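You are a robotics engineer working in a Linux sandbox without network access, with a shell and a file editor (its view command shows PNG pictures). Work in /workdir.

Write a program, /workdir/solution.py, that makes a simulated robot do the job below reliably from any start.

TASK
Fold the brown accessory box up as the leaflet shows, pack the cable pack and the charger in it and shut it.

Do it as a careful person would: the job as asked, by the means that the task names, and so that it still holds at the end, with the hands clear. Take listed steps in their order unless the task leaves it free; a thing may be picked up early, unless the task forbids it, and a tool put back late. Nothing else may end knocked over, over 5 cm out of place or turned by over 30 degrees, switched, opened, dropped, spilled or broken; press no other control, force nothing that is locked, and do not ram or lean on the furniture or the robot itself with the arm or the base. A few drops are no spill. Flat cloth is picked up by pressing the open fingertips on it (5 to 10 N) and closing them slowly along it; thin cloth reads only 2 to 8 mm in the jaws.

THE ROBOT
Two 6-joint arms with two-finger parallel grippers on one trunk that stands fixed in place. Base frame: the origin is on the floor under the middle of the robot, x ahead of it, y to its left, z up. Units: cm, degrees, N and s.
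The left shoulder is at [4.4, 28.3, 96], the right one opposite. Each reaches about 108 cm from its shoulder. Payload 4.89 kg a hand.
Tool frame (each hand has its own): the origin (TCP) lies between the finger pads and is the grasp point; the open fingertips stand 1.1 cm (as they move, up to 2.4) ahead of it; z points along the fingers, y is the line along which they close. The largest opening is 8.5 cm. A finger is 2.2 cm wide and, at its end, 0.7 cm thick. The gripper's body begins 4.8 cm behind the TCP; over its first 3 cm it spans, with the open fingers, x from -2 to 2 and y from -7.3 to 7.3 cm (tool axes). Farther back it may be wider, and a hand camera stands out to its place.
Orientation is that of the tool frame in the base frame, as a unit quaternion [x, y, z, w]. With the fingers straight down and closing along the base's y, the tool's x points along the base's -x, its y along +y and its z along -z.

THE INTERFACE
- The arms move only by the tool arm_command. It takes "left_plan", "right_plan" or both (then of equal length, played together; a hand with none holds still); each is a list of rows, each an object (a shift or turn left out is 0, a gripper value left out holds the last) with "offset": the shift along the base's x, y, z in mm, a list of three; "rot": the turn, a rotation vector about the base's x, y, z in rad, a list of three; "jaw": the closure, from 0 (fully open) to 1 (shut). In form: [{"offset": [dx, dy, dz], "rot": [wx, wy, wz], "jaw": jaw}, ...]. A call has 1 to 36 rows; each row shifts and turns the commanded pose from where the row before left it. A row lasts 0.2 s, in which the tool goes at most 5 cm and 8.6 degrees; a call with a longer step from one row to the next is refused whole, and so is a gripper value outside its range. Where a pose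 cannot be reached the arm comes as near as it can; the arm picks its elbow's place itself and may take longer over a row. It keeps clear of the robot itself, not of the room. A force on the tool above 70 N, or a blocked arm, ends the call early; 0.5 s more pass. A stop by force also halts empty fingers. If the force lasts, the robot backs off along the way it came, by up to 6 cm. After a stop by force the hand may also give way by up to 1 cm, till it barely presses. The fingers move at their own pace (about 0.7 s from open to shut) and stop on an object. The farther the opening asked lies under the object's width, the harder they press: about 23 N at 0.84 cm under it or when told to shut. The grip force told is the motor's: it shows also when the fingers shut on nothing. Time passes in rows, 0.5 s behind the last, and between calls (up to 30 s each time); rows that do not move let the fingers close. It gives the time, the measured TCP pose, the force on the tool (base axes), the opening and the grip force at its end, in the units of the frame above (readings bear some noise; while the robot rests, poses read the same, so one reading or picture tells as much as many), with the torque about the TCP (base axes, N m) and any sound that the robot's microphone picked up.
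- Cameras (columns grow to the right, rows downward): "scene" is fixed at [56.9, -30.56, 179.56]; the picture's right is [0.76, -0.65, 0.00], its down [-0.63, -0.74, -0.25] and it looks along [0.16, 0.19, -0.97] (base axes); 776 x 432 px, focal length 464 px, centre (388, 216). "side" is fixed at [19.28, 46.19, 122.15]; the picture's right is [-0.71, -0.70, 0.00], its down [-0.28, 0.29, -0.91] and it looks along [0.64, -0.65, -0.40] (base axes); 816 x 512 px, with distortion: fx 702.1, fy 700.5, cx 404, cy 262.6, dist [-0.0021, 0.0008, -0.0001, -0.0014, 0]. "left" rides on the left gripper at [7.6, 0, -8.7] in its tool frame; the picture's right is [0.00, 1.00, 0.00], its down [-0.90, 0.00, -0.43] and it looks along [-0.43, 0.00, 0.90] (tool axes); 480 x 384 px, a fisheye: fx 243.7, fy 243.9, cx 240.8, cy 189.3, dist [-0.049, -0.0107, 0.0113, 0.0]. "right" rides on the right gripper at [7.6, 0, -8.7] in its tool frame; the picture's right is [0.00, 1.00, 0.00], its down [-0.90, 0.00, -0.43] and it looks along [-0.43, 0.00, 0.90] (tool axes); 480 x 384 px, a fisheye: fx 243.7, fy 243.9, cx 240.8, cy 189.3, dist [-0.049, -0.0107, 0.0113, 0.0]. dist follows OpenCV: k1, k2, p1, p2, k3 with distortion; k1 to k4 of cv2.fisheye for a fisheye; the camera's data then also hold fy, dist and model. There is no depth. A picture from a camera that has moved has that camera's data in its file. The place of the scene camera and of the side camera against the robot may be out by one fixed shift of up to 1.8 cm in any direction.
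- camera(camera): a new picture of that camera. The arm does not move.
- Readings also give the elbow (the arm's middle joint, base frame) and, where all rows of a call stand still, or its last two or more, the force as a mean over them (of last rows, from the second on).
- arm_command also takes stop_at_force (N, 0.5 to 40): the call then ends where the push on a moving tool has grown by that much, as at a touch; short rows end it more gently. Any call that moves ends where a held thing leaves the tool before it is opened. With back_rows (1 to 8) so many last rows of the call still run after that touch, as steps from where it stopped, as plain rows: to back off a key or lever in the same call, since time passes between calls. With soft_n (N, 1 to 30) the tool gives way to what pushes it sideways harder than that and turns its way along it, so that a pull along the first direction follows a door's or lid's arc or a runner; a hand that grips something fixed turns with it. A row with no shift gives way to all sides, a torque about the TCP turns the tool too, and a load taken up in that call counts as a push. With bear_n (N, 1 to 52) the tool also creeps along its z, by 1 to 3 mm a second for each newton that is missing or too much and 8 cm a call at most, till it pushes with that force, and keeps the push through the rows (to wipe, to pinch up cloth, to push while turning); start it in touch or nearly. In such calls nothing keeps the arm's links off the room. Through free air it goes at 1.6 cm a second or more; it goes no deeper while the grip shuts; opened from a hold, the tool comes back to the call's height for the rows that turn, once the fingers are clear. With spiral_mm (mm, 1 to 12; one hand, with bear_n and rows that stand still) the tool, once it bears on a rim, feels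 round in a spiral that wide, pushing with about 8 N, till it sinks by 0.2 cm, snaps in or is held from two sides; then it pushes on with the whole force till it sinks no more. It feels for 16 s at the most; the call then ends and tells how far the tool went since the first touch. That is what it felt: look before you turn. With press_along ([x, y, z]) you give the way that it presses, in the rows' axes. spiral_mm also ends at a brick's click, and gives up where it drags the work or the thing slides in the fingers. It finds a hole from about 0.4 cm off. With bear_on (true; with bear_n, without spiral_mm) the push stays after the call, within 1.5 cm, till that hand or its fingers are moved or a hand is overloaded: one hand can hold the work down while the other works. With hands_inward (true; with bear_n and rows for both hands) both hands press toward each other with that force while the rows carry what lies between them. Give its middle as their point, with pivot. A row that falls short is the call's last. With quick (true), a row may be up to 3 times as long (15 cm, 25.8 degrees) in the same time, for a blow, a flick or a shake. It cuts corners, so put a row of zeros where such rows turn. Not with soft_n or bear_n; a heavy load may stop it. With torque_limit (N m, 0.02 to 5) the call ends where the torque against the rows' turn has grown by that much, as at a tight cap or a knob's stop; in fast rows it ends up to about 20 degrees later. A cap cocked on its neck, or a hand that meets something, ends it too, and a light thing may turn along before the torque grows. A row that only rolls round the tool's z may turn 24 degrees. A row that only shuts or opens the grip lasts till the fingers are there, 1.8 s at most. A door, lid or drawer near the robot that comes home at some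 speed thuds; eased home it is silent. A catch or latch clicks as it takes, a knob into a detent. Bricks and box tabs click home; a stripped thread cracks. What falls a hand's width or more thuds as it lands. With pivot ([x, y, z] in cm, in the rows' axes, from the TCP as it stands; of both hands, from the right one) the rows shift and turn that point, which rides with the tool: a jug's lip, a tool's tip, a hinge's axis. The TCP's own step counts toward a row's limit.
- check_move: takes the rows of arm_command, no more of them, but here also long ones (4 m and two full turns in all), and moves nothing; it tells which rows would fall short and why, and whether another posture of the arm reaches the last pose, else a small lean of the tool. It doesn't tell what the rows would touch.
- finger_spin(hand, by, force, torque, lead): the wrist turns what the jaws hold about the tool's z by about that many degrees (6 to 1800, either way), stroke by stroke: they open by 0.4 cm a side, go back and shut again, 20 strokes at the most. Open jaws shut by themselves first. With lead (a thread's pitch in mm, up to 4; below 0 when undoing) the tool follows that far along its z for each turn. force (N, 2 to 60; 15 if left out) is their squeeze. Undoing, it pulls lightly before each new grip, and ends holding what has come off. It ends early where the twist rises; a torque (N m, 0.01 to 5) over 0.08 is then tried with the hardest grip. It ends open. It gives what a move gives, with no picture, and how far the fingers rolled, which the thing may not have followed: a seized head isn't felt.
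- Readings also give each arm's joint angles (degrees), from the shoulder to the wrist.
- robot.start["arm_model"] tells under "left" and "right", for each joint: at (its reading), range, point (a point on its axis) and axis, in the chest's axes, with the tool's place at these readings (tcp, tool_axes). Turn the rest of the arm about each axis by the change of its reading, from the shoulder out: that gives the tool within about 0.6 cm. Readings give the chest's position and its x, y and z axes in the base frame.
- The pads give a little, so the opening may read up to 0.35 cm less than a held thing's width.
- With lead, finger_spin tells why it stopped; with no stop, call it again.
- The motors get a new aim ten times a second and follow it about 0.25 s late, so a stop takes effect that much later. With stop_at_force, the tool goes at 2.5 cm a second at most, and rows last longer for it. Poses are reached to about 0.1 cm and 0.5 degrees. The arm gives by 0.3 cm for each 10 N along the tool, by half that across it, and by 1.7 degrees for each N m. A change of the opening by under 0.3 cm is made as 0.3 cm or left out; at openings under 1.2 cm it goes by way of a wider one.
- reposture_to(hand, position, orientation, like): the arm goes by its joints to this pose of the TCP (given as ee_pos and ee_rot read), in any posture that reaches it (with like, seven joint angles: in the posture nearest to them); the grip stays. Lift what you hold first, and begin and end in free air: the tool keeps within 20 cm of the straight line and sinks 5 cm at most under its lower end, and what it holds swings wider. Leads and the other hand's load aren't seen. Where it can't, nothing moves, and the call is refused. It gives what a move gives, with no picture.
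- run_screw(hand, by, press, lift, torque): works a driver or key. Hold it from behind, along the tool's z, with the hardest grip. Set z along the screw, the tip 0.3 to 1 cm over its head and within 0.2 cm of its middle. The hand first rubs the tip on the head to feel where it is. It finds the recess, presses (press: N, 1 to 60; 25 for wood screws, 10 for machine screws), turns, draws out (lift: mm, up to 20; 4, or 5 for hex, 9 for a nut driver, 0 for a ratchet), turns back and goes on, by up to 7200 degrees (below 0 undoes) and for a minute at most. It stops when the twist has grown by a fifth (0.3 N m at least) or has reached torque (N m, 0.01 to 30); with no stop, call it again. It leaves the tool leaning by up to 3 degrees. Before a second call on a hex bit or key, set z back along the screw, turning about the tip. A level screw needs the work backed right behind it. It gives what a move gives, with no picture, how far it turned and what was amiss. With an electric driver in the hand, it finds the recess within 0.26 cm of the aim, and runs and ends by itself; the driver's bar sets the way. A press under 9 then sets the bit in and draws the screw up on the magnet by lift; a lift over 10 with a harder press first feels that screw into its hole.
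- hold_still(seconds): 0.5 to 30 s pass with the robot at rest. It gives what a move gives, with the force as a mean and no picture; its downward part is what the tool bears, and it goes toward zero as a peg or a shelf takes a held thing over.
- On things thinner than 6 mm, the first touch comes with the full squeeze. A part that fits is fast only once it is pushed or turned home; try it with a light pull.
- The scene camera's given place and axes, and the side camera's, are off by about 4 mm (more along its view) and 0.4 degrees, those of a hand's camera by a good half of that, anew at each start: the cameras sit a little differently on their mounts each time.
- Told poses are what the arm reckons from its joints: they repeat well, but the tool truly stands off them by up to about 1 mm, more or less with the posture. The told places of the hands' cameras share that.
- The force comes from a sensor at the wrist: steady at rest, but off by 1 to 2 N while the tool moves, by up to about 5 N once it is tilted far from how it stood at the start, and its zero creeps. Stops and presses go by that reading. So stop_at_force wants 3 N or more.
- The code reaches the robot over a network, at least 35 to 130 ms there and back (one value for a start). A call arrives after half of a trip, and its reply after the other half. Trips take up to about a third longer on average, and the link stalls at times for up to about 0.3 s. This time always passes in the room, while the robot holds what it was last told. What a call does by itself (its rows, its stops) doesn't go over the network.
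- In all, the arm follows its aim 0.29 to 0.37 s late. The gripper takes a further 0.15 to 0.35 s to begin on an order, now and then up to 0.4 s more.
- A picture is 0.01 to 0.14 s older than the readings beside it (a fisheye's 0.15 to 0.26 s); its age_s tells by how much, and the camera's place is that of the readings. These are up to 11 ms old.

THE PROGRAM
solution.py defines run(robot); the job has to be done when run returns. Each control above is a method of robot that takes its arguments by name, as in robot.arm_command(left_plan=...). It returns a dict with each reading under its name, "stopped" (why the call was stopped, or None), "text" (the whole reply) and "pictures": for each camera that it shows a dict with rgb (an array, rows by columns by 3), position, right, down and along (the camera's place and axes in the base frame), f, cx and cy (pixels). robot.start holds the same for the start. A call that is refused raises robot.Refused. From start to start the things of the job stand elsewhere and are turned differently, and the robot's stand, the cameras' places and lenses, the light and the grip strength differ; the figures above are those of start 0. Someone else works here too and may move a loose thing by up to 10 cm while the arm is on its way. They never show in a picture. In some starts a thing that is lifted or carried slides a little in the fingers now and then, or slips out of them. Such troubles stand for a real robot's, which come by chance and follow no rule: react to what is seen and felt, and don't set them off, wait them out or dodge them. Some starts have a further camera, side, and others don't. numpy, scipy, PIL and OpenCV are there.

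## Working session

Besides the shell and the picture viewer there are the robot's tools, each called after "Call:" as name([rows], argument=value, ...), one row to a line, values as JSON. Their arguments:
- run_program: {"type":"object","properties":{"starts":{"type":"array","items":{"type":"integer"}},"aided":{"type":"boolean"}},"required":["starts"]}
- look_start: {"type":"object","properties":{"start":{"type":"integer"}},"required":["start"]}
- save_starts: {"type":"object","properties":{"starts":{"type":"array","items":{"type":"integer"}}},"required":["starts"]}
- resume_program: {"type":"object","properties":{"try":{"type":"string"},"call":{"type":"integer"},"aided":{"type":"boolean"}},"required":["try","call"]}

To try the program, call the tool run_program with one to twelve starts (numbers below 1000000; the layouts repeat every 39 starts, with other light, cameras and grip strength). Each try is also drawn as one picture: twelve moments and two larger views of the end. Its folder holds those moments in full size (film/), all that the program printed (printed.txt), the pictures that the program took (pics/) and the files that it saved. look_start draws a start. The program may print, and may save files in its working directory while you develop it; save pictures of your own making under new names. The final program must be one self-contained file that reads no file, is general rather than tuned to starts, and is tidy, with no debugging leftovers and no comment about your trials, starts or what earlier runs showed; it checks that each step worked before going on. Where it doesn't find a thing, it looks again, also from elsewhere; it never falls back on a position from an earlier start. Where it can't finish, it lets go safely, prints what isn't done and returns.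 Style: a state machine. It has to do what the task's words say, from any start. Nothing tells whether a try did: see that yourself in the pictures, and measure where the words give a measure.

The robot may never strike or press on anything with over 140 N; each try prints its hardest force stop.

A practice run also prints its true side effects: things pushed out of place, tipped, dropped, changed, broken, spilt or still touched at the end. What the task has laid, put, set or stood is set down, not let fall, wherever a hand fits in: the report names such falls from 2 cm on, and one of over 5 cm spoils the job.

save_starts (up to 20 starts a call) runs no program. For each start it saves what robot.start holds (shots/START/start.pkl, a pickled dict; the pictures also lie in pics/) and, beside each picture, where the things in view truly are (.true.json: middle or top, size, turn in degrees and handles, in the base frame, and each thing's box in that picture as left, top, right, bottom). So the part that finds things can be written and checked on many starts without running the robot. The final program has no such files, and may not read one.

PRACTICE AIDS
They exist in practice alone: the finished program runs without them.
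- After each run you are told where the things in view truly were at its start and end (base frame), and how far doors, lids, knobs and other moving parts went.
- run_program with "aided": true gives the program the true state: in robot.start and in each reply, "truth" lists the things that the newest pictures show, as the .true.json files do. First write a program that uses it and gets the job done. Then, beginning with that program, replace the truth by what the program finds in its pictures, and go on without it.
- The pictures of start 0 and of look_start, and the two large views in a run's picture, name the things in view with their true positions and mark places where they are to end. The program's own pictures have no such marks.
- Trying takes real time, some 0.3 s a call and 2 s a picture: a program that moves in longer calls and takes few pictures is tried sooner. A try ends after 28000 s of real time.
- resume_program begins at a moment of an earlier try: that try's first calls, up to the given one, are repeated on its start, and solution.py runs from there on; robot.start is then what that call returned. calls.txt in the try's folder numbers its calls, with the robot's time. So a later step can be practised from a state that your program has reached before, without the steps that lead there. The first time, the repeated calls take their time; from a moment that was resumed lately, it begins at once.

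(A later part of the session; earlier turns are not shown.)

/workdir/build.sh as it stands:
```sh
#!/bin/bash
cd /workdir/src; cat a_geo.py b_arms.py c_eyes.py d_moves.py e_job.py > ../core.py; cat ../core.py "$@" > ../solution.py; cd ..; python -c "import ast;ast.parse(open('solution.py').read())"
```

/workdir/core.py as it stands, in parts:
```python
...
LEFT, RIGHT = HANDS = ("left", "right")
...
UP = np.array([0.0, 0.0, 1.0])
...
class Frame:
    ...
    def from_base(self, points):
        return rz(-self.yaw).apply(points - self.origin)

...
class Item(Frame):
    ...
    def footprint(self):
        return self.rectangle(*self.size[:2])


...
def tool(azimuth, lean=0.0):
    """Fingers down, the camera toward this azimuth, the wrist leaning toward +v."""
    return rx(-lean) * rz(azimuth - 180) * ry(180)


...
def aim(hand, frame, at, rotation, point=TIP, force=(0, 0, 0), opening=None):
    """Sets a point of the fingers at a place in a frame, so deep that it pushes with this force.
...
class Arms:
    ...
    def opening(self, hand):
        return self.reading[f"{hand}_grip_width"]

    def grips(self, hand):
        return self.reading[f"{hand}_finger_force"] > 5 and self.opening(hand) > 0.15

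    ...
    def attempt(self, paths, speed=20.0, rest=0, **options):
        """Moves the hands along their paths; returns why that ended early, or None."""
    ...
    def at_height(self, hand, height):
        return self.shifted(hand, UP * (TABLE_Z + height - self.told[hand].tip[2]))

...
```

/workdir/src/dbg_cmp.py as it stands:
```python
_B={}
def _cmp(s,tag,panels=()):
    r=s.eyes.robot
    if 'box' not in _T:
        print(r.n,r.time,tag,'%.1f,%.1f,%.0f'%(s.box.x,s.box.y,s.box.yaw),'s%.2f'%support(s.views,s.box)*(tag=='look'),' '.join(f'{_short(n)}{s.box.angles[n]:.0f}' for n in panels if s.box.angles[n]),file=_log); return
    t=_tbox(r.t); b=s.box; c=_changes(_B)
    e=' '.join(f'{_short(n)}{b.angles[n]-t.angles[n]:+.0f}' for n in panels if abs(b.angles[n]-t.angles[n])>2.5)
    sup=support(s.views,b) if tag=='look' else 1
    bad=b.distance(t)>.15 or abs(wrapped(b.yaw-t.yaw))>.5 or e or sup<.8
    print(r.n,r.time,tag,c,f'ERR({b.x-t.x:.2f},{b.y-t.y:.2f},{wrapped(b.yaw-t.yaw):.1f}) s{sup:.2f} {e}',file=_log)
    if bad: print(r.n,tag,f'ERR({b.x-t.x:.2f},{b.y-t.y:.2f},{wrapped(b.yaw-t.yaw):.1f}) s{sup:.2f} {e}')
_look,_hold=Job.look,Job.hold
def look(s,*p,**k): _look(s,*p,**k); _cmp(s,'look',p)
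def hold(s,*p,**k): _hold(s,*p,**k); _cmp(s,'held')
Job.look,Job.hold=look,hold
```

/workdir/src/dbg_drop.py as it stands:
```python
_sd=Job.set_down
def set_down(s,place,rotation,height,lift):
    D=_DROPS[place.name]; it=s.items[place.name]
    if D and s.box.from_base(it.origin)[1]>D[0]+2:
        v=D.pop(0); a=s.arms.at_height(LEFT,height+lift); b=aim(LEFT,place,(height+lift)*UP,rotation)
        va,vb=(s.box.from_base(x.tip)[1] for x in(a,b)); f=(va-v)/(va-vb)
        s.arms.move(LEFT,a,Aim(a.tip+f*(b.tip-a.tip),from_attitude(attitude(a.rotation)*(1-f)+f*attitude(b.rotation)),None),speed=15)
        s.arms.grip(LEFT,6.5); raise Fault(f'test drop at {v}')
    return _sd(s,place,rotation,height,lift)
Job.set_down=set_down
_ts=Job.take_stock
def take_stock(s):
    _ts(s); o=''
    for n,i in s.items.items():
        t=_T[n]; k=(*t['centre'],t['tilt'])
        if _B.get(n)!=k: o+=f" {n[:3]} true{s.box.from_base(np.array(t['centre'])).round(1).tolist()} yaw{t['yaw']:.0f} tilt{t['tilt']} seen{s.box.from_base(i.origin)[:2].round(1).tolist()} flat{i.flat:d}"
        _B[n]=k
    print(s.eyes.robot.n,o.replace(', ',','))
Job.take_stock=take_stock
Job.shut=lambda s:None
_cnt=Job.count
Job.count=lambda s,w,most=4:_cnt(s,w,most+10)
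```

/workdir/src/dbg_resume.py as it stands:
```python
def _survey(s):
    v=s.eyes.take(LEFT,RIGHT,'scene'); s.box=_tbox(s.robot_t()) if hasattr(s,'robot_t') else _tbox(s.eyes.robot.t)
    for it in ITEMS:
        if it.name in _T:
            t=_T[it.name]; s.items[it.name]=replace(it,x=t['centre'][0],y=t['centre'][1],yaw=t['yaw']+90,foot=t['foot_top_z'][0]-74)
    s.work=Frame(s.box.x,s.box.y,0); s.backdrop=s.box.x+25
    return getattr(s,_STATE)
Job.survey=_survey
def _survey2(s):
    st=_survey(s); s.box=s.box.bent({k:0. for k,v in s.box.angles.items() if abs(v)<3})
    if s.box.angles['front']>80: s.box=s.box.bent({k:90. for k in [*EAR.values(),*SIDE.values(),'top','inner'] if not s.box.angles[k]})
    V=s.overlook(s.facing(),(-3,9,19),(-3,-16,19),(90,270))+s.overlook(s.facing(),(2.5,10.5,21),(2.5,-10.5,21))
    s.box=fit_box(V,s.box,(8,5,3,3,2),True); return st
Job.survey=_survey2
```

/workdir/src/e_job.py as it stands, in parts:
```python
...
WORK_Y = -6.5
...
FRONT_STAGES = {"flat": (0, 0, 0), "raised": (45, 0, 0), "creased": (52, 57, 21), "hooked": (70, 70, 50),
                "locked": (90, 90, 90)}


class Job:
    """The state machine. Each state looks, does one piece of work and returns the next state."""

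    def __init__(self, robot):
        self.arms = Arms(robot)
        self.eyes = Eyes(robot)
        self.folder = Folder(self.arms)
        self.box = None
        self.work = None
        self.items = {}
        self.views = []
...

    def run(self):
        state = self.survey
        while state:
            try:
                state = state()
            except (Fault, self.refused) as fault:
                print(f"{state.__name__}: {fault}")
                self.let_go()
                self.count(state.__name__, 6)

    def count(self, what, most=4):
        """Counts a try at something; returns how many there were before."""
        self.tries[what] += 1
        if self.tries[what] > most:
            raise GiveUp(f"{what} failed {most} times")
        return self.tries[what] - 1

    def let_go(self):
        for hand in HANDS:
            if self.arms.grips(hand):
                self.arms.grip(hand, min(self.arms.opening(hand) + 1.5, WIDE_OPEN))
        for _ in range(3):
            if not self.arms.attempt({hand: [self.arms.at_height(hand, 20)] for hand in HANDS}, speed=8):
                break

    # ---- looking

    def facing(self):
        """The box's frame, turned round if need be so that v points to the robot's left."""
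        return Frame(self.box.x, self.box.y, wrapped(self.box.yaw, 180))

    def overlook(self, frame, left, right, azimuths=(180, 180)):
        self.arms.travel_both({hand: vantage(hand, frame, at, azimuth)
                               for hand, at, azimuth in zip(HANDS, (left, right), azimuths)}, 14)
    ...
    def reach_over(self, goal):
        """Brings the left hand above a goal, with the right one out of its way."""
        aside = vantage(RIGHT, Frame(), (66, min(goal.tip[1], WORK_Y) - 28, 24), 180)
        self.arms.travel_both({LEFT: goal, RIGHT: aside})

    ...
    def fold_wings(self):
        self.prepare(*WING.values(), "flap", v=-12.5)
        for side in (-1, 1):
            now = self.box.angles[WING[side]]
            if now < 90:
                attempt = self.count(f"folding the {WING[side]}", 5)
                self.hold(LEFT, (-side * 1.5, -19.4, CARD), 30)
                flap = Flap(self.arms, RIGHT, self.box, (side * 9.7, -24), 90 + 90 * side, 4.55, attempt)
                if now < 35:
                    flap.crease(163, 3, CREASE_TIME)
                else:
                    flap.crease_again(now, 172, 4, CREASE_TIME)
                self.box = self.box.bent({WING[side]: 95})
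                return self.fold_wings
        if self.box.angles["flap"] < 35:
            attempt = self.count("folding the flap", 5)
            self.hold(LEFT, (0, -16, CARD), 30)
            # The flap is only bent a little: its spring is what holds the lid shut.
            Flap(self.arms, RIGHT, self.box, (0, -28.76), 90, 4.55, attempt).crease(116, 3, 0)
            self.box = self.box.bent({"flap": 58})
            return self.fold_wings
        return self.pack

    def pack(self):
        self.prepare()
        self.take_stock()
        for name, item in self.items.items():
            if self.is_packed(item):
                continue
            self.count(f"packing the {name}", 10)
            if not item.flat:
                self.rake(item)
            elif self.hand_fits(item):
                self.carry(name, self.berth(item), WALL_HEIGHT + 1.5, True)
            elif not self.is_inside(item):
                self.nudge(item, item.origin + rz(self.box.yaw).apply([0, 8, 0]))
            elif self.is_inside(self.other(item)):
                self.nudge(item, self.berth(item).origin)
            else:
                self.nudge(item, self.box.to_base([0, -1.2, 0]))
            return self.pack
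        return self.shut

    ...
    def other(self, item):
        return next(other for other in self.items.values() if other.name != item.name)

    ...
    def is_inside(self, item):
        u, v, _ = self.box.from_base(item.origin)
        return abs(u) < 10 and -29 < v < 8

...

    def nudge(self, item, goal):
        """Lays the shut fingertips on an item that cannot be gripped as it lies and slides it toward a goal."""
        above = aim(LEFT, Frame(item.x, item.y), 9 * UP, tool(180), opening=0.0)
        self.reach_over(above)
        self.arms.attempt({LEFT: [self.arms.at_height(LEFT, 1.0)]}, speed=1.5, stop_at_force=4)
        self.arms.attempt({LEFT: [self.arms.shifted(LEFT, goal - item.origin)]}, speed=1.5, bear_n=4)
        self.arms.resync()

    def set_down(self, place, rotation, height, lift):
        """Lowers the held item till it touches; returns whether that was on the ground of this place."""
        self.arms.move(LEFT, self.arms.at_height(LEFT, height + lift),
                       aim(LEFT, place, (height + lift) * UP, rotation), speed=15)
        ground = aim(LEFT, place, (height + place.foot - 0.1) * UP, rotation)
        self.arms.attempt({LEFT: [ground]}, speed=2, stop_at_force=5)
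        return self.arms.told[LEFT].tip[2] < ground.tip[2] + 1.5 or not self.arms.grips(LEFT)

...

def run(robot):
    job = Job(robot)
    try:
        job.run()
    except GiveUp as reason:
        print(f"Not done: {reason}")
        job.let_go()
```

Call:
resume_program(try="runs/042_start73", call=228, aided=true)

```text
start 73: the program ran to its end; ended at 1243 s after 256 calls; force stops 0; side effects: ab charger was dropped, not set down; charger was let fall 7 cm into its place; picture: runs/046_start73/film.png
truly, at the start (base frame, cm): brown accessory box middle [84.6, -11.8, 74.1], turned 160.0 degrees; cable pack middle [86.3, 17.2, 75.0], turned 77.0 degrees; brown accessory box inside top [84.5, -11.9, 74.3], turned 160.0 degrees; charger middle [95.9, 30.2, 75.1], turned 59.0 degrees; brown accessory box right lid wing middle [66.3, -28.0, 74.1], turned to 0.0 degrees (shut 90.0, open 0.0); brown accessory box right back ear middle [68.9, -17.6, 74.1], turned to 0.0 degrees (shut 90.0, open 0.0); brown accessory box right side middle [72.5, -7.4, 74.1], turned to 0.0 degrees (shut 90.0, open 0.0); brown accessory box right front ear middle [76.2, 2.7, 74.1], turned to -0.0 degrees (shut 90.0, open 0.0); brown accessory box lid middle [77.5, -31.6, 74.1], turned to 0.0 degrees (shut 90.0, open 0.0); brown accessory box back wall middle [81.0, -21.9, 74.1], turned to -0.0 degrees (shut 90.0, open 0.0); brown accessory box lid flap middle [74.2, -40.9, 74.1], turned to 0.0 degrees (shut 90.0, open 0.0)
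truly, at the end (base frame, cm): brown accessory box middle [73.6, -6.7, 74.1], turned 180.0 degrees; cable pack middle [71.0, -7.1, 75.3], turned -1.0 degrees; brown accessory box inside top [73.6, -6.8, 74.3], turned 180.0 degrees; charger middle [81.1, 4.8, 75.1], turned 84.0 degrees; brown accessory box wall top middle [73.6, 1.2, 79.5], turned to 89.5 degrees (shut 90.0, open 0.0); brown accessory box front wall middle [73.6, 1.5, 76.8], turned to 89.5 degrees (shut 90.0, open 0.0); brown accessory box inner wall middle [73.6, 0.8, 76.8], turned to 89.7 degrees (shut 90.0, open 0.0); brown accessory box left back ear middle [80.7, -14.8, 76.8], turned to 84.8 degrees (shut 90.0, open 0.0); brown accessory box right front ear middle [66.4, 1.2, 76.8], turned to 89.6 degrees (shut 90.0, open 0.0); brown accessory box right back ear middle [66.3, -14.7, 76.8], turned to 84.7 degrees (shut 90.0, open 0.0); brown accessory box back wall middle [73.5, -17.5, 74.2], turned to 0.0 degrees (shut 90.0, open 0.0); brown accessory box left side middle [83.7, -6.8, 76.8], turned to 90.0 degrees (shut 90.0, open 0.0); brown accessory box left lid wing middle [82.8, -28.2, 76.2], turned to 97.2 degrees (shut 90.0, open 0.0); brown accessory box lid middle [73.4, -27.8, 74.2], turned to -0.0 degrees (shut 90.0, open 0.0); brown accessory box right side middle [63.4, -6.6, 76.8], turned to 90.0 degrees (shut 90.0, open 0.0); brown accessory box right lid wing middle [63.9, -28.1, 76.2], turned to 96.7 degrees (shut 90.0, open 0.0)
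truly, parts that move: brown accessory box right lid wing turns from 90 (shut) to 0 (open) degrees: 0 at the start, 0 to 96.7 on the way, 96.7 at the end; brown accessory box right back ear turns from 90 (shut) to 0 (open) degrees: 0 at the start, 0 to 84.7 on the way, 84.7 at the end; brown accessory box right side turns from 90 (shut) to 0 (open) degrees: 0 at the start, 0 to 90 on the way, 90 at the end; brown accessory box right front ear turns from 90 (shut) to 0 (open) degrees: -0 at the start, -0 to 89.6 on the way, 89.6 at the end; brown accessory box lid turns from 90 (shut) to 0 (open) degrees: 0 at the start, -0.1 to 0 on the way, -0 at the end; brown accessory box back wall turns from 90 (shut) to 0 (open) degrees: -0 at the start, -0 to 0.1 on the way, 0 at the end; brown accessory box lid flap turns from 90 (shut) to 0 (open) degrees: 0 at the start, 0 to 59.6 on the way, 59.6 at the end; brown accessory box wall top turns from 90 (shut) to 0 (open) degrees: 89.6 at the start, 89.5 to 89.6 on the way, 89.5 at the end
12  cab true[2.5,30.1,1.0] yaw90 tilt0 seen[2.5,30.1] flat1 cha true[13.7,36.3,1.1] yaw91 tilt0 seen[13.4,36.2] flat1
pack: test drop at 12
24  cab true[-0.4,12.1,4.0] yaw31 tilt35 seen[-0.2,12.0] flat0
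31  cab true[-0.6,13.6,1.0] yaw44 tilt0 seen[-0.5,13.6] flat1
37  cab true[-0.6,13.7,1.0] yaw44 tilt0 seen[-0.5,13.6] flat1
43  cab true[-0.5,13.7,1.0] yaw44 tilt0 seen[-0.5,13.6] flat1
49 
55  cab true[-0.4,13.8,1.0] yaw44 tilt0 seen[-0.3,13.8] flat1
61  cab true[-0.4,13.9,1.0] yaw44 tilt0 seen[-0.3,13.8] flat1
67 
73  cab true[-0.3,13.9,1.0] yaw44 tilt0 seen[-0.3,13.9] flat1
79  cab true[5.9,18.5,1.0] yaw37 tilt0 seen[5.9,18.5] flat1
pack: test drop at 9
91  cab true[0.5,9.7,5.1] yaw3 tilt56 seen[1.0,9.4] flat0
97  cab true[0.0,12.0,5.3] yaw-2 tilt80 seen[-0.0,19.5] flat1
pack: test drop at 6
109  cab true[-1.8,5.4,4.8] yaw0 tilt133 seen[-1.5,5.9] flat0
116  cab true[-1.8,0.9,1.3] yaw-1 tilt180 seen[-1.8,0.8] flat1
128  cab true[-2.7,-0.5,1.3] yaw-1 tilt180 seen[-2.6,-0.5] flat1
pack: test drop at 11
140  cha true[7.3,11.1,1.1] yaw84 tilt0 seen[6.7,11.2] flat0
147 
153 
159 
165 
171  cha true[7.4,11.2,1.1] yaw84 tilt0 seen[7.2,11.3] flat1
177 
183 
189  cha true[7.4,11.3,1.1] yaw84 tilt0 seen[7.1,11.4] flat1
195 
201 
207 
213  cha true[7.3,11.4,1.1] yaw84 tilt0 seen[7.2,11.4] flat1
219 
225 
231 
237 
243  cha true[7.3,11.5,1.1] yaw84 tilt0 seen[7.2,11.6] flat1
249 
255 
Not done: packing the charger failed 20 times
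```

```bash
cd /workdir && python - <<'E'
p='src/e_job.py'; s=open(p).read()
a=s.index('    def nudge(self'); b=s.index('    def set_down(')
s=s[:a]+'''    def pry(self, item):
        """Straddles the wall that an item in the box lies close to and pushes it off with a finger's back."""
        u, v, _ = self.box.from_base(item.footprint()).T
        _, wall, outward, azimuth = min((7.3 - v.max(), (u.mean(), 7.3, 0.4), (0, 1, 0), 180),
                                        (10 - u.max(), (10, v.mean(), 0.4), (1, 0, 0), 90),
                                        (10 + u.min(), (-10, v.mean(), 0.4), (-1, 0, 0), 90))
        stroke = 1.8 if self.is_inside(self.other(item)) else 4.4
        path = [aim(LEFT, self.box, wall + out * np.array(outward), tool(azimuth), opening=6.0)
                for out in (2.9, 2.9 - stroke)]
        self.reach_over(path[0])
        self.arms.attempt({LEFT: path}, speed=2, stop_at_force=8)

'''+s[b:]
a=s.index('            elif not self.is_inside(item):\n                self.nudge'); b=s.index('            return self.pack\n        return self.shut')
s=s[:a]+'''            elif self.is_inside(item):
                self.pry(item)
            else:
                self.count("making room before the box", 2)
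                self.work.y -= 5
'''+s[b:]
open(p,'w').write(s)
E
cat > src/dbg_state.py <<'E'
_STATE='pack'
_DROPS={'cable pack':[7.5,4,2],'charger':[11,9.5,8.7,7,5.5,4]}
E
grep -n _DROPS src/dbg_drop.py; ./build.sh dbg_truth.py dbg_cmp.py dbg_resume.py dbg_state.py dbg_drop.py
```

```text
3:    D=_DROPS[place.name]; it=s.items[place.name]
```

Call:
resume_program(try="runs/042_start73", call=228, aided=true)

```text
start 73: the program ran to its end; ended at 1008 s after 259 calls; force stops 0; side effects: ab charger was dropped, not set down; charger was let fall 7 cm into its place; picture: runs/047_start73/film.png
truly, at the start (base frame, cm): brown accessory box middle [84.6, -11.8, 74.1], turned 160.0 degrees; cable pack middle [86.3, 17.2, 75.0], turned 77.0 degrees; brown accessory box inside top [84.5, -11.9, 74.3], turned 160.0 degrees; charger middle [95.9, 30.2, 75.1], turned 59.0 degrees; brown accessory box right lid wing middle [66.3, -28.0, 74.1], turned to 0.0 degrees (shut 90.0, open 0.0); brown accessory box right back ear middle [68.9, -17.6, 74.1], turned to 0.0 degrees (shut 90.0, open 0.0); brown accessory box right side middle [72.5, -7.4, 74.1], turned to 0.0 degrees (shut 90.0, open 0.0); brown accessory box right front ear middle [76.2, 2.7, 74.1], turned to -0.0 degrees (shut 90.0, open 0.0); brown accessory box lid middle [77.5, -31.6, 74.1], turned to 0.0 degrees (shut 90.0, open 0.0); brown accessory box back wall middle [81.0, -21.9, 74.1], turned to -0.0 degrees (shut 90.0, open 0.0); brown accessory box lid flap middle [74.2, -40.9, 74.1], turned to 0.0 degrees (shut 90.0, open 0.0)
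truly, at the end (base frame, cm): brown accessory box middle [73.6, -26.7, 74.1], turned -180.0 degrees; cable pack middle [71.0, -27.0, 75.3], turned 180.0 degrees; brown accessory box inside top [73.6, -26.9, 74.3], turned -180.0 degrees; charger middle [79.5, -22.7, 75.4], turned 93.0 degrees; brown accessory box wall top middle [73.5, -18.9, 79.5], turned to 88.3 degrees (shut 90.0, open 0.0); brown accessory box left back ear middle [80.8, -34.8, 76.8], turned to 84.3 degrees (shut 90.0, open 0.0); brown accessory box front wall middle [73.5, -18.5, 76.8], turned to 89.5 degrees (shut 90.0, open 0.0); brown accessory box inner wall middle [73.5, -19.2, 76.9], turned to 91.0 degrees (shut 90.0, open 0.0); brown accessory box right front ear middle [66.3, -18.9, 76.8], turned to 89.6 degrees (shut 90.0, open 0.0); brown accessory box right back ear middle [66.3, -34.8, 76.8], turned to 84.2 degrees (shut 90.0, open 0.0); brown accessory box back wall middle [73.6, -37.5, 74.1], turned to 0.0 degrees (shut 90.0, open 0.0); brown accessory box left side middle [83.7, -26.7, 76.8], turned to 90.0 degrees (shut 90.0, open 0.0); brown accessory box left lid wing middle [83.0, -48.2, 76.2], turned to 97.1 degrees (shut 90.0, open 0.0); brown accessory box lid middle [73.6, -47.8, 74.1], turned to -0.0 degrees (shut 90.0, open 0.0); brown accessory box right side middle [63.4, -26.7, 76.8], turned to 90.1 degrees (shut 90.0, open 0.0); brown accessory box right lid wing middle [64.1, -48.2, 76.2], turned to 96.6 degrees (shut 90.0, open 0.0)
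truly, parts that move: brown accessory box right lid wing turns from 90 (shut) to 0 (open) degrees: 0 at the start, 0 to 96.7 on the way, 96.6 at the end; brown accessory box right back ear turns from 90 (shut) to 0 (open) degrees: 0 at the start, 0 to 84.7 on the way, 84.2 at the end; brown accessory box right side turns from 90 (shut) to 0 (open) degrees: 0 at the start, 0 to 90.2 on the way, 90.1 at the end; brown accessory box right front ear turns from 90 (shut) to 0 (open) degrees: -0 at the start, -0 to 89.6 on the way, 89.6 at the end; brown accessory box lid turns from 90 (shut) to 0 (open) degrees: 0 at the start, -0.4 to 0 on the way, -0 at the end; brown accessory box back wall turns from 90 (shut) to 0 (open) degrees: -0 at the start, -0.1 to 0.3 on the way, 0 at the end; brown accessory box lid flap turns from 90 (shut) to 0 (open) degrees: 0 at the start, 0 to 59.6 on the way, 59.4 at the end; brown accessory box wall top turns from 90 (shut) to 0 (open) degrees: 89.6 at the start, 88.3 to 89.6 on the way, 88.3 at the end
12  cab true[2.5,30.1,1.0] yaw90 tilt0 seen[2.5,30.1] flat1 cha true[13.7,36.3,1.1] yaw91 tilt0 seen[13.4,36.1] flat1
pack: test drop at 7.5
24  cab true[-1.3,7.6,6.6] yaw22 tilt1 seen[-1.2,7.5] flat0
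30 look ERR(0.12,0.06,-0.1) s0.78 
40  cab true[3.6,10.9,2.2] yaw-91 tilt90 seen[3.5,10.8] flat0
47 
53 
59  cab true[3.5,12.3,2.4] yaw-91 tilt123 seen[3.6,14.1] flat1
72 look ERR(0.11,-4.98,-0.2) s0.88 
72 
pack: test drop at 4
84  cab true[-0.9,3.5,4.3] yaw-161 tilt144 seen[-0.9,4.0] flat0
91  cab true[-0.9,1.4,1.3] yaw-158 tilt180 seen[-0.8,1.3] flat1
103  cab true[-2.6,-0.4,1.3] yaw180 tilt180 seen[-2.6,-0.4] flat1
pack: test drop at 11
115  cha true[6.9,10.7,1.1] yaw92 tilt0 seen[6.2,10.8] flat0
122 
135  cab true[-2.6,-0.4,1.3] yaw180 tilt180 seen[-2.6,-0.4] flat1
pack: test drop at 9.5
147  cha true[5.9,9.5,8.2] yaw91 tilt3 seen[5.3,13.3] flat1
160 look ERR(0.05,-4.98,0.0) s0.86 
160 
pack: test drop at 8.7
172  cab true[-2.6,-0.3,1.3] yaw180 tilt180 seen[-2.6,-0.4] flat1 cha true[4.2,13.3,1.1] yaw94 tilt0 seen[4.0,13.3] flat1
185  cab true[-2.6,-0.4,1.3] yaw180 tilt180 seen[-2.5,-0.4] flat1
pack: a place is out of the left hand's reach
196 
pack: a place is out of the left hand's reach
207 
pack: the charger is not between the fingers
217  cha true[11.0,17.0,1.1] yaw94 tilt0 seen[10.8,17.0] flat1
pack: test drop at 4
229  cha true[6.0,4.0,1.4] yaw93 tilt0 seen[5.9,3.8] flat1
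pack: a place is out of the left hand's reach
233 
pack: a place is out of the left hand's reach
237 
pack: a place is out of the left hand's reach
241 
pack: a place is out of the left hand's reach
245 
pack: a place is out of the left hand's reach
249 
pack: a place is out of the left hand's reach
253 
pack: a place is out of the left hand's reach
257 
pack: a place is out of the left hand's reach
Not done: pack failed 16 times
```

```bash
cd /workdir && python - <<'E'
p='src/e_job.py'; s=open(p).read()
a=s.index('    def run(self):'); b=s.index('    def count(self')
s=s[:a]+'''    def run(self):
        state = self.survey
        try:
            while state:
                state = self.step(state)
        except GiveUp as reason:
            self.let_go()
            left = list(STEPS.values())[list(STEPS).index(state.__name__):]
            print(f"Stopped, as {reason}. Not done: {', '.join(left)}.")

    def step(self, state):
        try:
            return state()
        except (Fault, self.refused) as fault:
            print(f"Trouble in {STEPS[state.__name__]}: {fault}")
            self.count(STEPS[state.__name__], 7)
            self.let_go()
            return state

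'''+s[b:]
a=s.index('    def let_go(self):'); b=s.index('    # ---- looking')
s=s[:a]+'''    def let_go(self):
        """Sets down what is carried, opens the fingers and lifts both hands clear."""
        if self.arms.grips(LEFT) and self.arms.opening(LEFT) > 4:
            self.arms.attempt({LEFT: [self.arms.at_height(LEFT, 0)]}, speed=2.5, stop_at_force=4)
        for hand in filter(self.arms.grips, HANDS):
            opened = self.arms.told[hand]._replace(opening=self.arms.opening(hand) + 1.5)
            self.arms.attempt({hand: [opened]}, rest=2)
        for _ in range(3):
            if not self.arms.attempt({hand: [self.arms.at_height(hand, 20)] for hand in HANDS}, speed=8):
                break

'''+s[b:]
s=s[:s.index('def run(robot):')]+'''def run(robot):
    Job(robot).run()
'''
s=s.replace('''

class Job:''','''
STEPS = {"survey": "finding the things", "fold_sides": "folding the sides", "fold_ears": "folding the ears",
         "fold_front": "folding the front wall", "fold_wings": "folding the lid's wings and flap",
         "pack": "packing the cable pack and the charger", "shut": "shutting the box"}


class Job:''').replace('''(90, 90, 90)}

STEPS''','''(90, 90, 90)}
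STEPS''')
s=s.replace('''            return self.pack
        return self.shut
''','''            return self.pack
        if self.work.y != WORK_Y:
            self.work.y = WORK_Y
            return self.pack
        return self.shut
''')
open(p,'w').write(s)
E
cat > src/dbg_state.py <<'E'
_STATE='pack'
_DROPS={'cable pack':[],'charger':[11,4]}
E
sed -i '/^Job.shut=/d' src/dbg_drop.py; sed -n 30,42p src/e_job.py; ./build.sh dbg_truth.py dbg_cmp.py dbg_resume.py dbg_state.py dbg_drop.py
```

```text
# ---------------------------------------------------------------------------------------- job

WORK_Y = -6.5
TABLE_PLAN = Plan((74, 2), (32, 55), 0.15)
LOOKOUTS = ((66, 25, 36), (76, 14, 26), (72, 42, 30), (56, 20, 36))
FRONT_STAGES = {"flat": (0, 0, 0), "raised": (45, 0, 0), "creased": (52, 57, 21), "hooked": (70, 70, 50),
                "locked": (90, 90, 90)}
STEPS = {"survey": "finding the things", "fold_sides": "folding the sides", "fold_ears": "folding the ears",
         "fold_front": "folding the front wall", "fold_wings": "folding the lid's wings and flap",
         "pack": "packing the cable pack and the charger", "shut": "shutting the box"}
```

Call:
resume_program(try="runs/042_start73", call=228, aided=true)

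```text
start 73: the program ran to its end; ended at 886 s after 165 calls; force stops 0; side effects: ab charger was dropped, not set down; charger was let fall 7 cm into its place; picture: runs/048_start73/film.png
truly, at the start (base frame, cm): brown accessory box middle [84.6, -11.8, 74.1], turned 160.0 degrees; cable pack middle [86.3, 17.2, 75.0], turned 77.0 degrees; brown accessory box inside top [84.5, -11.9, 74.3], turned 160.0 degrees; charger middle [95.9, 30.2, 75.1], turned 59.0 degrees; brown accessory box right lid wing middle [66.3, -28.0, 74.1], turned to 0.0 degrees (shut 90.0, open 0.0); brown accessory box right back ear middle [68.9, -17.6, 74.1], turned to 0.0 degrees (shut 90.0, open 0.0); brown accessory box right side middle [72.5, -7.4, 74.1], turned to 0.0 degrees (shut 90.0, open 0.0); brown accessory box right front ear middle [76.2, 2.7, 74.1], turned to -0.0 degrees (shut 90.0, open 0.0); brown accessory box lid middle [77.5, -31.6, 74.1], turned to 0.0 degrees (shut 90.0, open 0.0); brown accessory box back wall middle [81.0, -21.9, 74.1], turned to -0.0 degrees (shut 90.0, open 0.0); brown accessory box lid flap middle [74.2, -40.9, 74.1], turned to 0.0 degrees (shut 90.0, open 0.0)
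truly, at the end (base frame, cm): brown accessory box middle [73.6, -6.5, 74.1], turned 180.0 degrees; cable pack middle [71.1, -6.8, 75.3], turned 0.0 degrees; brown accessory box inside top [73.6, -6.7, 74.3], turned 180.0 degrees; charger middle [79.1, -4.6, 75.4], turned 89.0 degrees; brown accessory box wall top middle [73.7, 1.3, 79.5], turned to 89.6 degrees (shut 90.0, open 0.0); brown accessory box front wall middle [73.7, 1.7, 76.8], turned to 89.5 degrees (shut 90.0, open 0.0); brown accessory box lid middle [73.6, -7.2, 79.2], turned to 93.8 degrees (shut 90.0, open 0.0); brown accessory box back wall middle [73.6, -14.8, 76.8], turned to 87.7 degrees (shut 90.0, open 0.0); brown accessory box inner wall middle [73.7, 1.0, 76.8], turned to 89.6 degrees (shut 90.0, open 0.0); brown accessory box lid flap middle [73.7, 0.5, 76.8], turned to 85.9 degrees (shut 90.0, open 0.0); brown accessory box left back ear middle [80.8, -14.4, 76.8], turned to 89.5 degrees (shut 90.0, open 0.0); brown accessory box right back ear middle [66.3, -14.3, 76.8], turned to 89.5 degrees (shut 90.0, open 0.0); brown accessory box left lid wing middle [83.1, -7.0, 77.2], turned to 96.5 degrees (shut 90.0, open 0.0); brown accessory box left side middle [83.8, -6.6, 76.8], turned to 89.7 degrees (shut 90.0, open 0.0); brown accessory box right lid wing middle [64.1, -6.9, 77.2], turned to 96.1 degrees (shut 90.0, open 0.0); brown accessory box right side middle [63.4, -6.5, 76.8], turned to 89.7 degrees (shut 90.0, open 0.0)
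truly, parts that move: brown accessory box right lid wing turns from 90 (shut) to 0 (open) degrees: 0 at the start, 0 to 96.7 on the way, 96.1 at the end; brown accessory box right back ear turns from 90 (shut) to 0 (open) degrees: 0 at the start, 0 to 90 on the way, 89.5 at the end; brown accessory box right side turns from 90 (shut) to 0 (open) degrees: 0 at the start, 0 to 90 on the way, 89.7 at the end; brown accessory box right front ear turns from 90 (shut) to 0 (open) degrees: -0 at the start, -0 to 89.6 on the way, 89.6 at the end; brown accessory box lid turns from 90 (shut) to 0 (open) degrees: 0 at the start, 0 to 93.8 on the way, 93.8 at the end; brown accessory box back wall turns from 90 (shut) to 0 (open) degrees: -0 at the start, -0 to 90.5 on the way, 87.7 at the end; brown accessory box lid flap turns from 90 (shut) to 0 (open) degrees: 0 at the start, 0 to 93.1 on the way, 85.9 at the end; brown accessory box wall top turns from 90 (shut) to 0 (open) degrees: 89.6 at the start, 89.6 to 89.6 on the way, 89.6 at the end
12  cab true[2.6,30.2,1.0] yaw90 tilt0 seen[2.6,30.2] flat1 cha true[13.7,36.3,1.1] yaw91 tilt0 seen[13.5,36.2] flat1
24  cab true[-2.6,-0.3,1.3] yaw0 tilt0 seen[-2.6,-0.4] flat1
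Trouble in packing the cable pack and the charger: test drop at 11
36  cha true[7.5,11.2,1.1] yaw80 tilt0 seen[6.9,11.3] flat0
43 
56  cab true[-2.6,-0.4,1.3] yaw0 tilt0 seen[-2.6,-0.3] flat1
Trouble in packing the cable pack and the charger: test drop at 4
68  cha true[5.2,4.0,1.4] yaw86 tilt0 seen[5.2,3.9] flat1
73 
78  cha true[5.3,4.0,1.4] yaw86 tilt0 seen[5.1,3.9] flat1
83  cha true[5.3,3.9,1.4] yaw86 tilt0 seen[5.2,3.9] flat1
88 
93 
98 
103 
108 
113  cha true[5.5,3.8,1.4] yaw86 tilt0 seen[5.3,3.8] flat1
118 
123  cha true[5.4,2.0,1.4] yaw89 tilt0 seen[5.2,2.1] flat1
136  cab true[-2.6,-0.3,1.3] yaw0 tilt0 seen[-2.6,-0.3] flat1 cha true[5.4,1.9,1.4] yaw89 tilt0 seen[5.2,2.0] flat1
```

```bash
cd /workdir && grep pry runs/048_start73/log.txt | cut -c1-200 | grep -v travel
```

```text
70 669.1 step/pack/pry  L(5.2,10.1,1.5) F0,1,3 w6.0 rF1,0,-0  
75 680.5 step/pack/pry  L(5.2,10.2,1.5) F-0,0,1 w6.0 rF0,1,-0 cha=(79.0,-7.8,75.4,86.0,0) 
80 691.9 step/pack/pry  L(5.1,10.2,1.5) F1,0,1 w6.0 rF0,0,0 cha=(79.0,-7.9,75.4,86.0,0) 
85 703.3 step/pack/pry  L(5.2,10.2,1.6) F0,0,0 w6.0 rF1,-0,0  
90 714.7 step/pack/pry  L(5.2,10.2,1.5) F1,0,1 w6.0 rF0,0,-0  
95 726.0 step/pack/pry  L(5.1,10.2,1.6) F-1,0,2 w6.0 rF0,-0,0  
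100 737.5 step/pack/pry  L(5.2,10.2,1.5) F0,0,1 w6.0 rF1,0,0  
105 748.9 step/pack/pry  L(5.1,10.2,1.5) F1,-0,1 w6.0 rF1,0,0  
110 760.4 step/pack/pry  L(5.2,10.1,1.6) F1,-0,0 w6.0 rF1,0,-1 cha=(79.1,-8.0,75.4,86.0,0) 
115 771.7 step/pack/pry  L(5.3,10.2,1.6) F1,2,1 w6.0 rF1,-0,-0  
120 784.3 step/pack/pry  L(5.2,8.5,0.3) F0,1,0 w6.0 rF1,0,-0 cha=(79.1,-9.8,75.4,89.0,0) 
```

```bash
cd /workdir && python - <<'E'
p='src/e_job.py'; s=open(p).read()
s=s.replace('''        path = [aim(LEFT, self.box, wall + out * np.array(outward), tool(azimuth), opening=6.0)
                for out in (2.9, 2.9 - stroke)]''','''        path = [aim(LEFT, self.box, wall + out * np.array(outward) + height * UP, tool(azimuth), opening=6.0)
                for out, height in ((2.6, 4), (3.3, 2.5), (3.3, 0.4), (3 - stroke, 0.4))]''')
s=s.replace('7.3, 0.4)','7.3, 0)').replace('v.mean(), 0.4)','v.mean(), 0)')
open(p,'w').write(s)
E
./build.sh dbg_truth.py dbg_cmp.py; OMP_NUM_THREADS=1 python dry.py 5 x 2>&1 | tail -5
```

```text
    stop = self.send(samples[first:first + 36], **options)
  File "/workdir/dry.py", line 55, in new
    def new(*a,**k): r=old(*a,**k); f(*a,**k); return r
                                    ~^^^^^^^^
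TypeError: watch() missing 1 required positional argument: 'guard'
```

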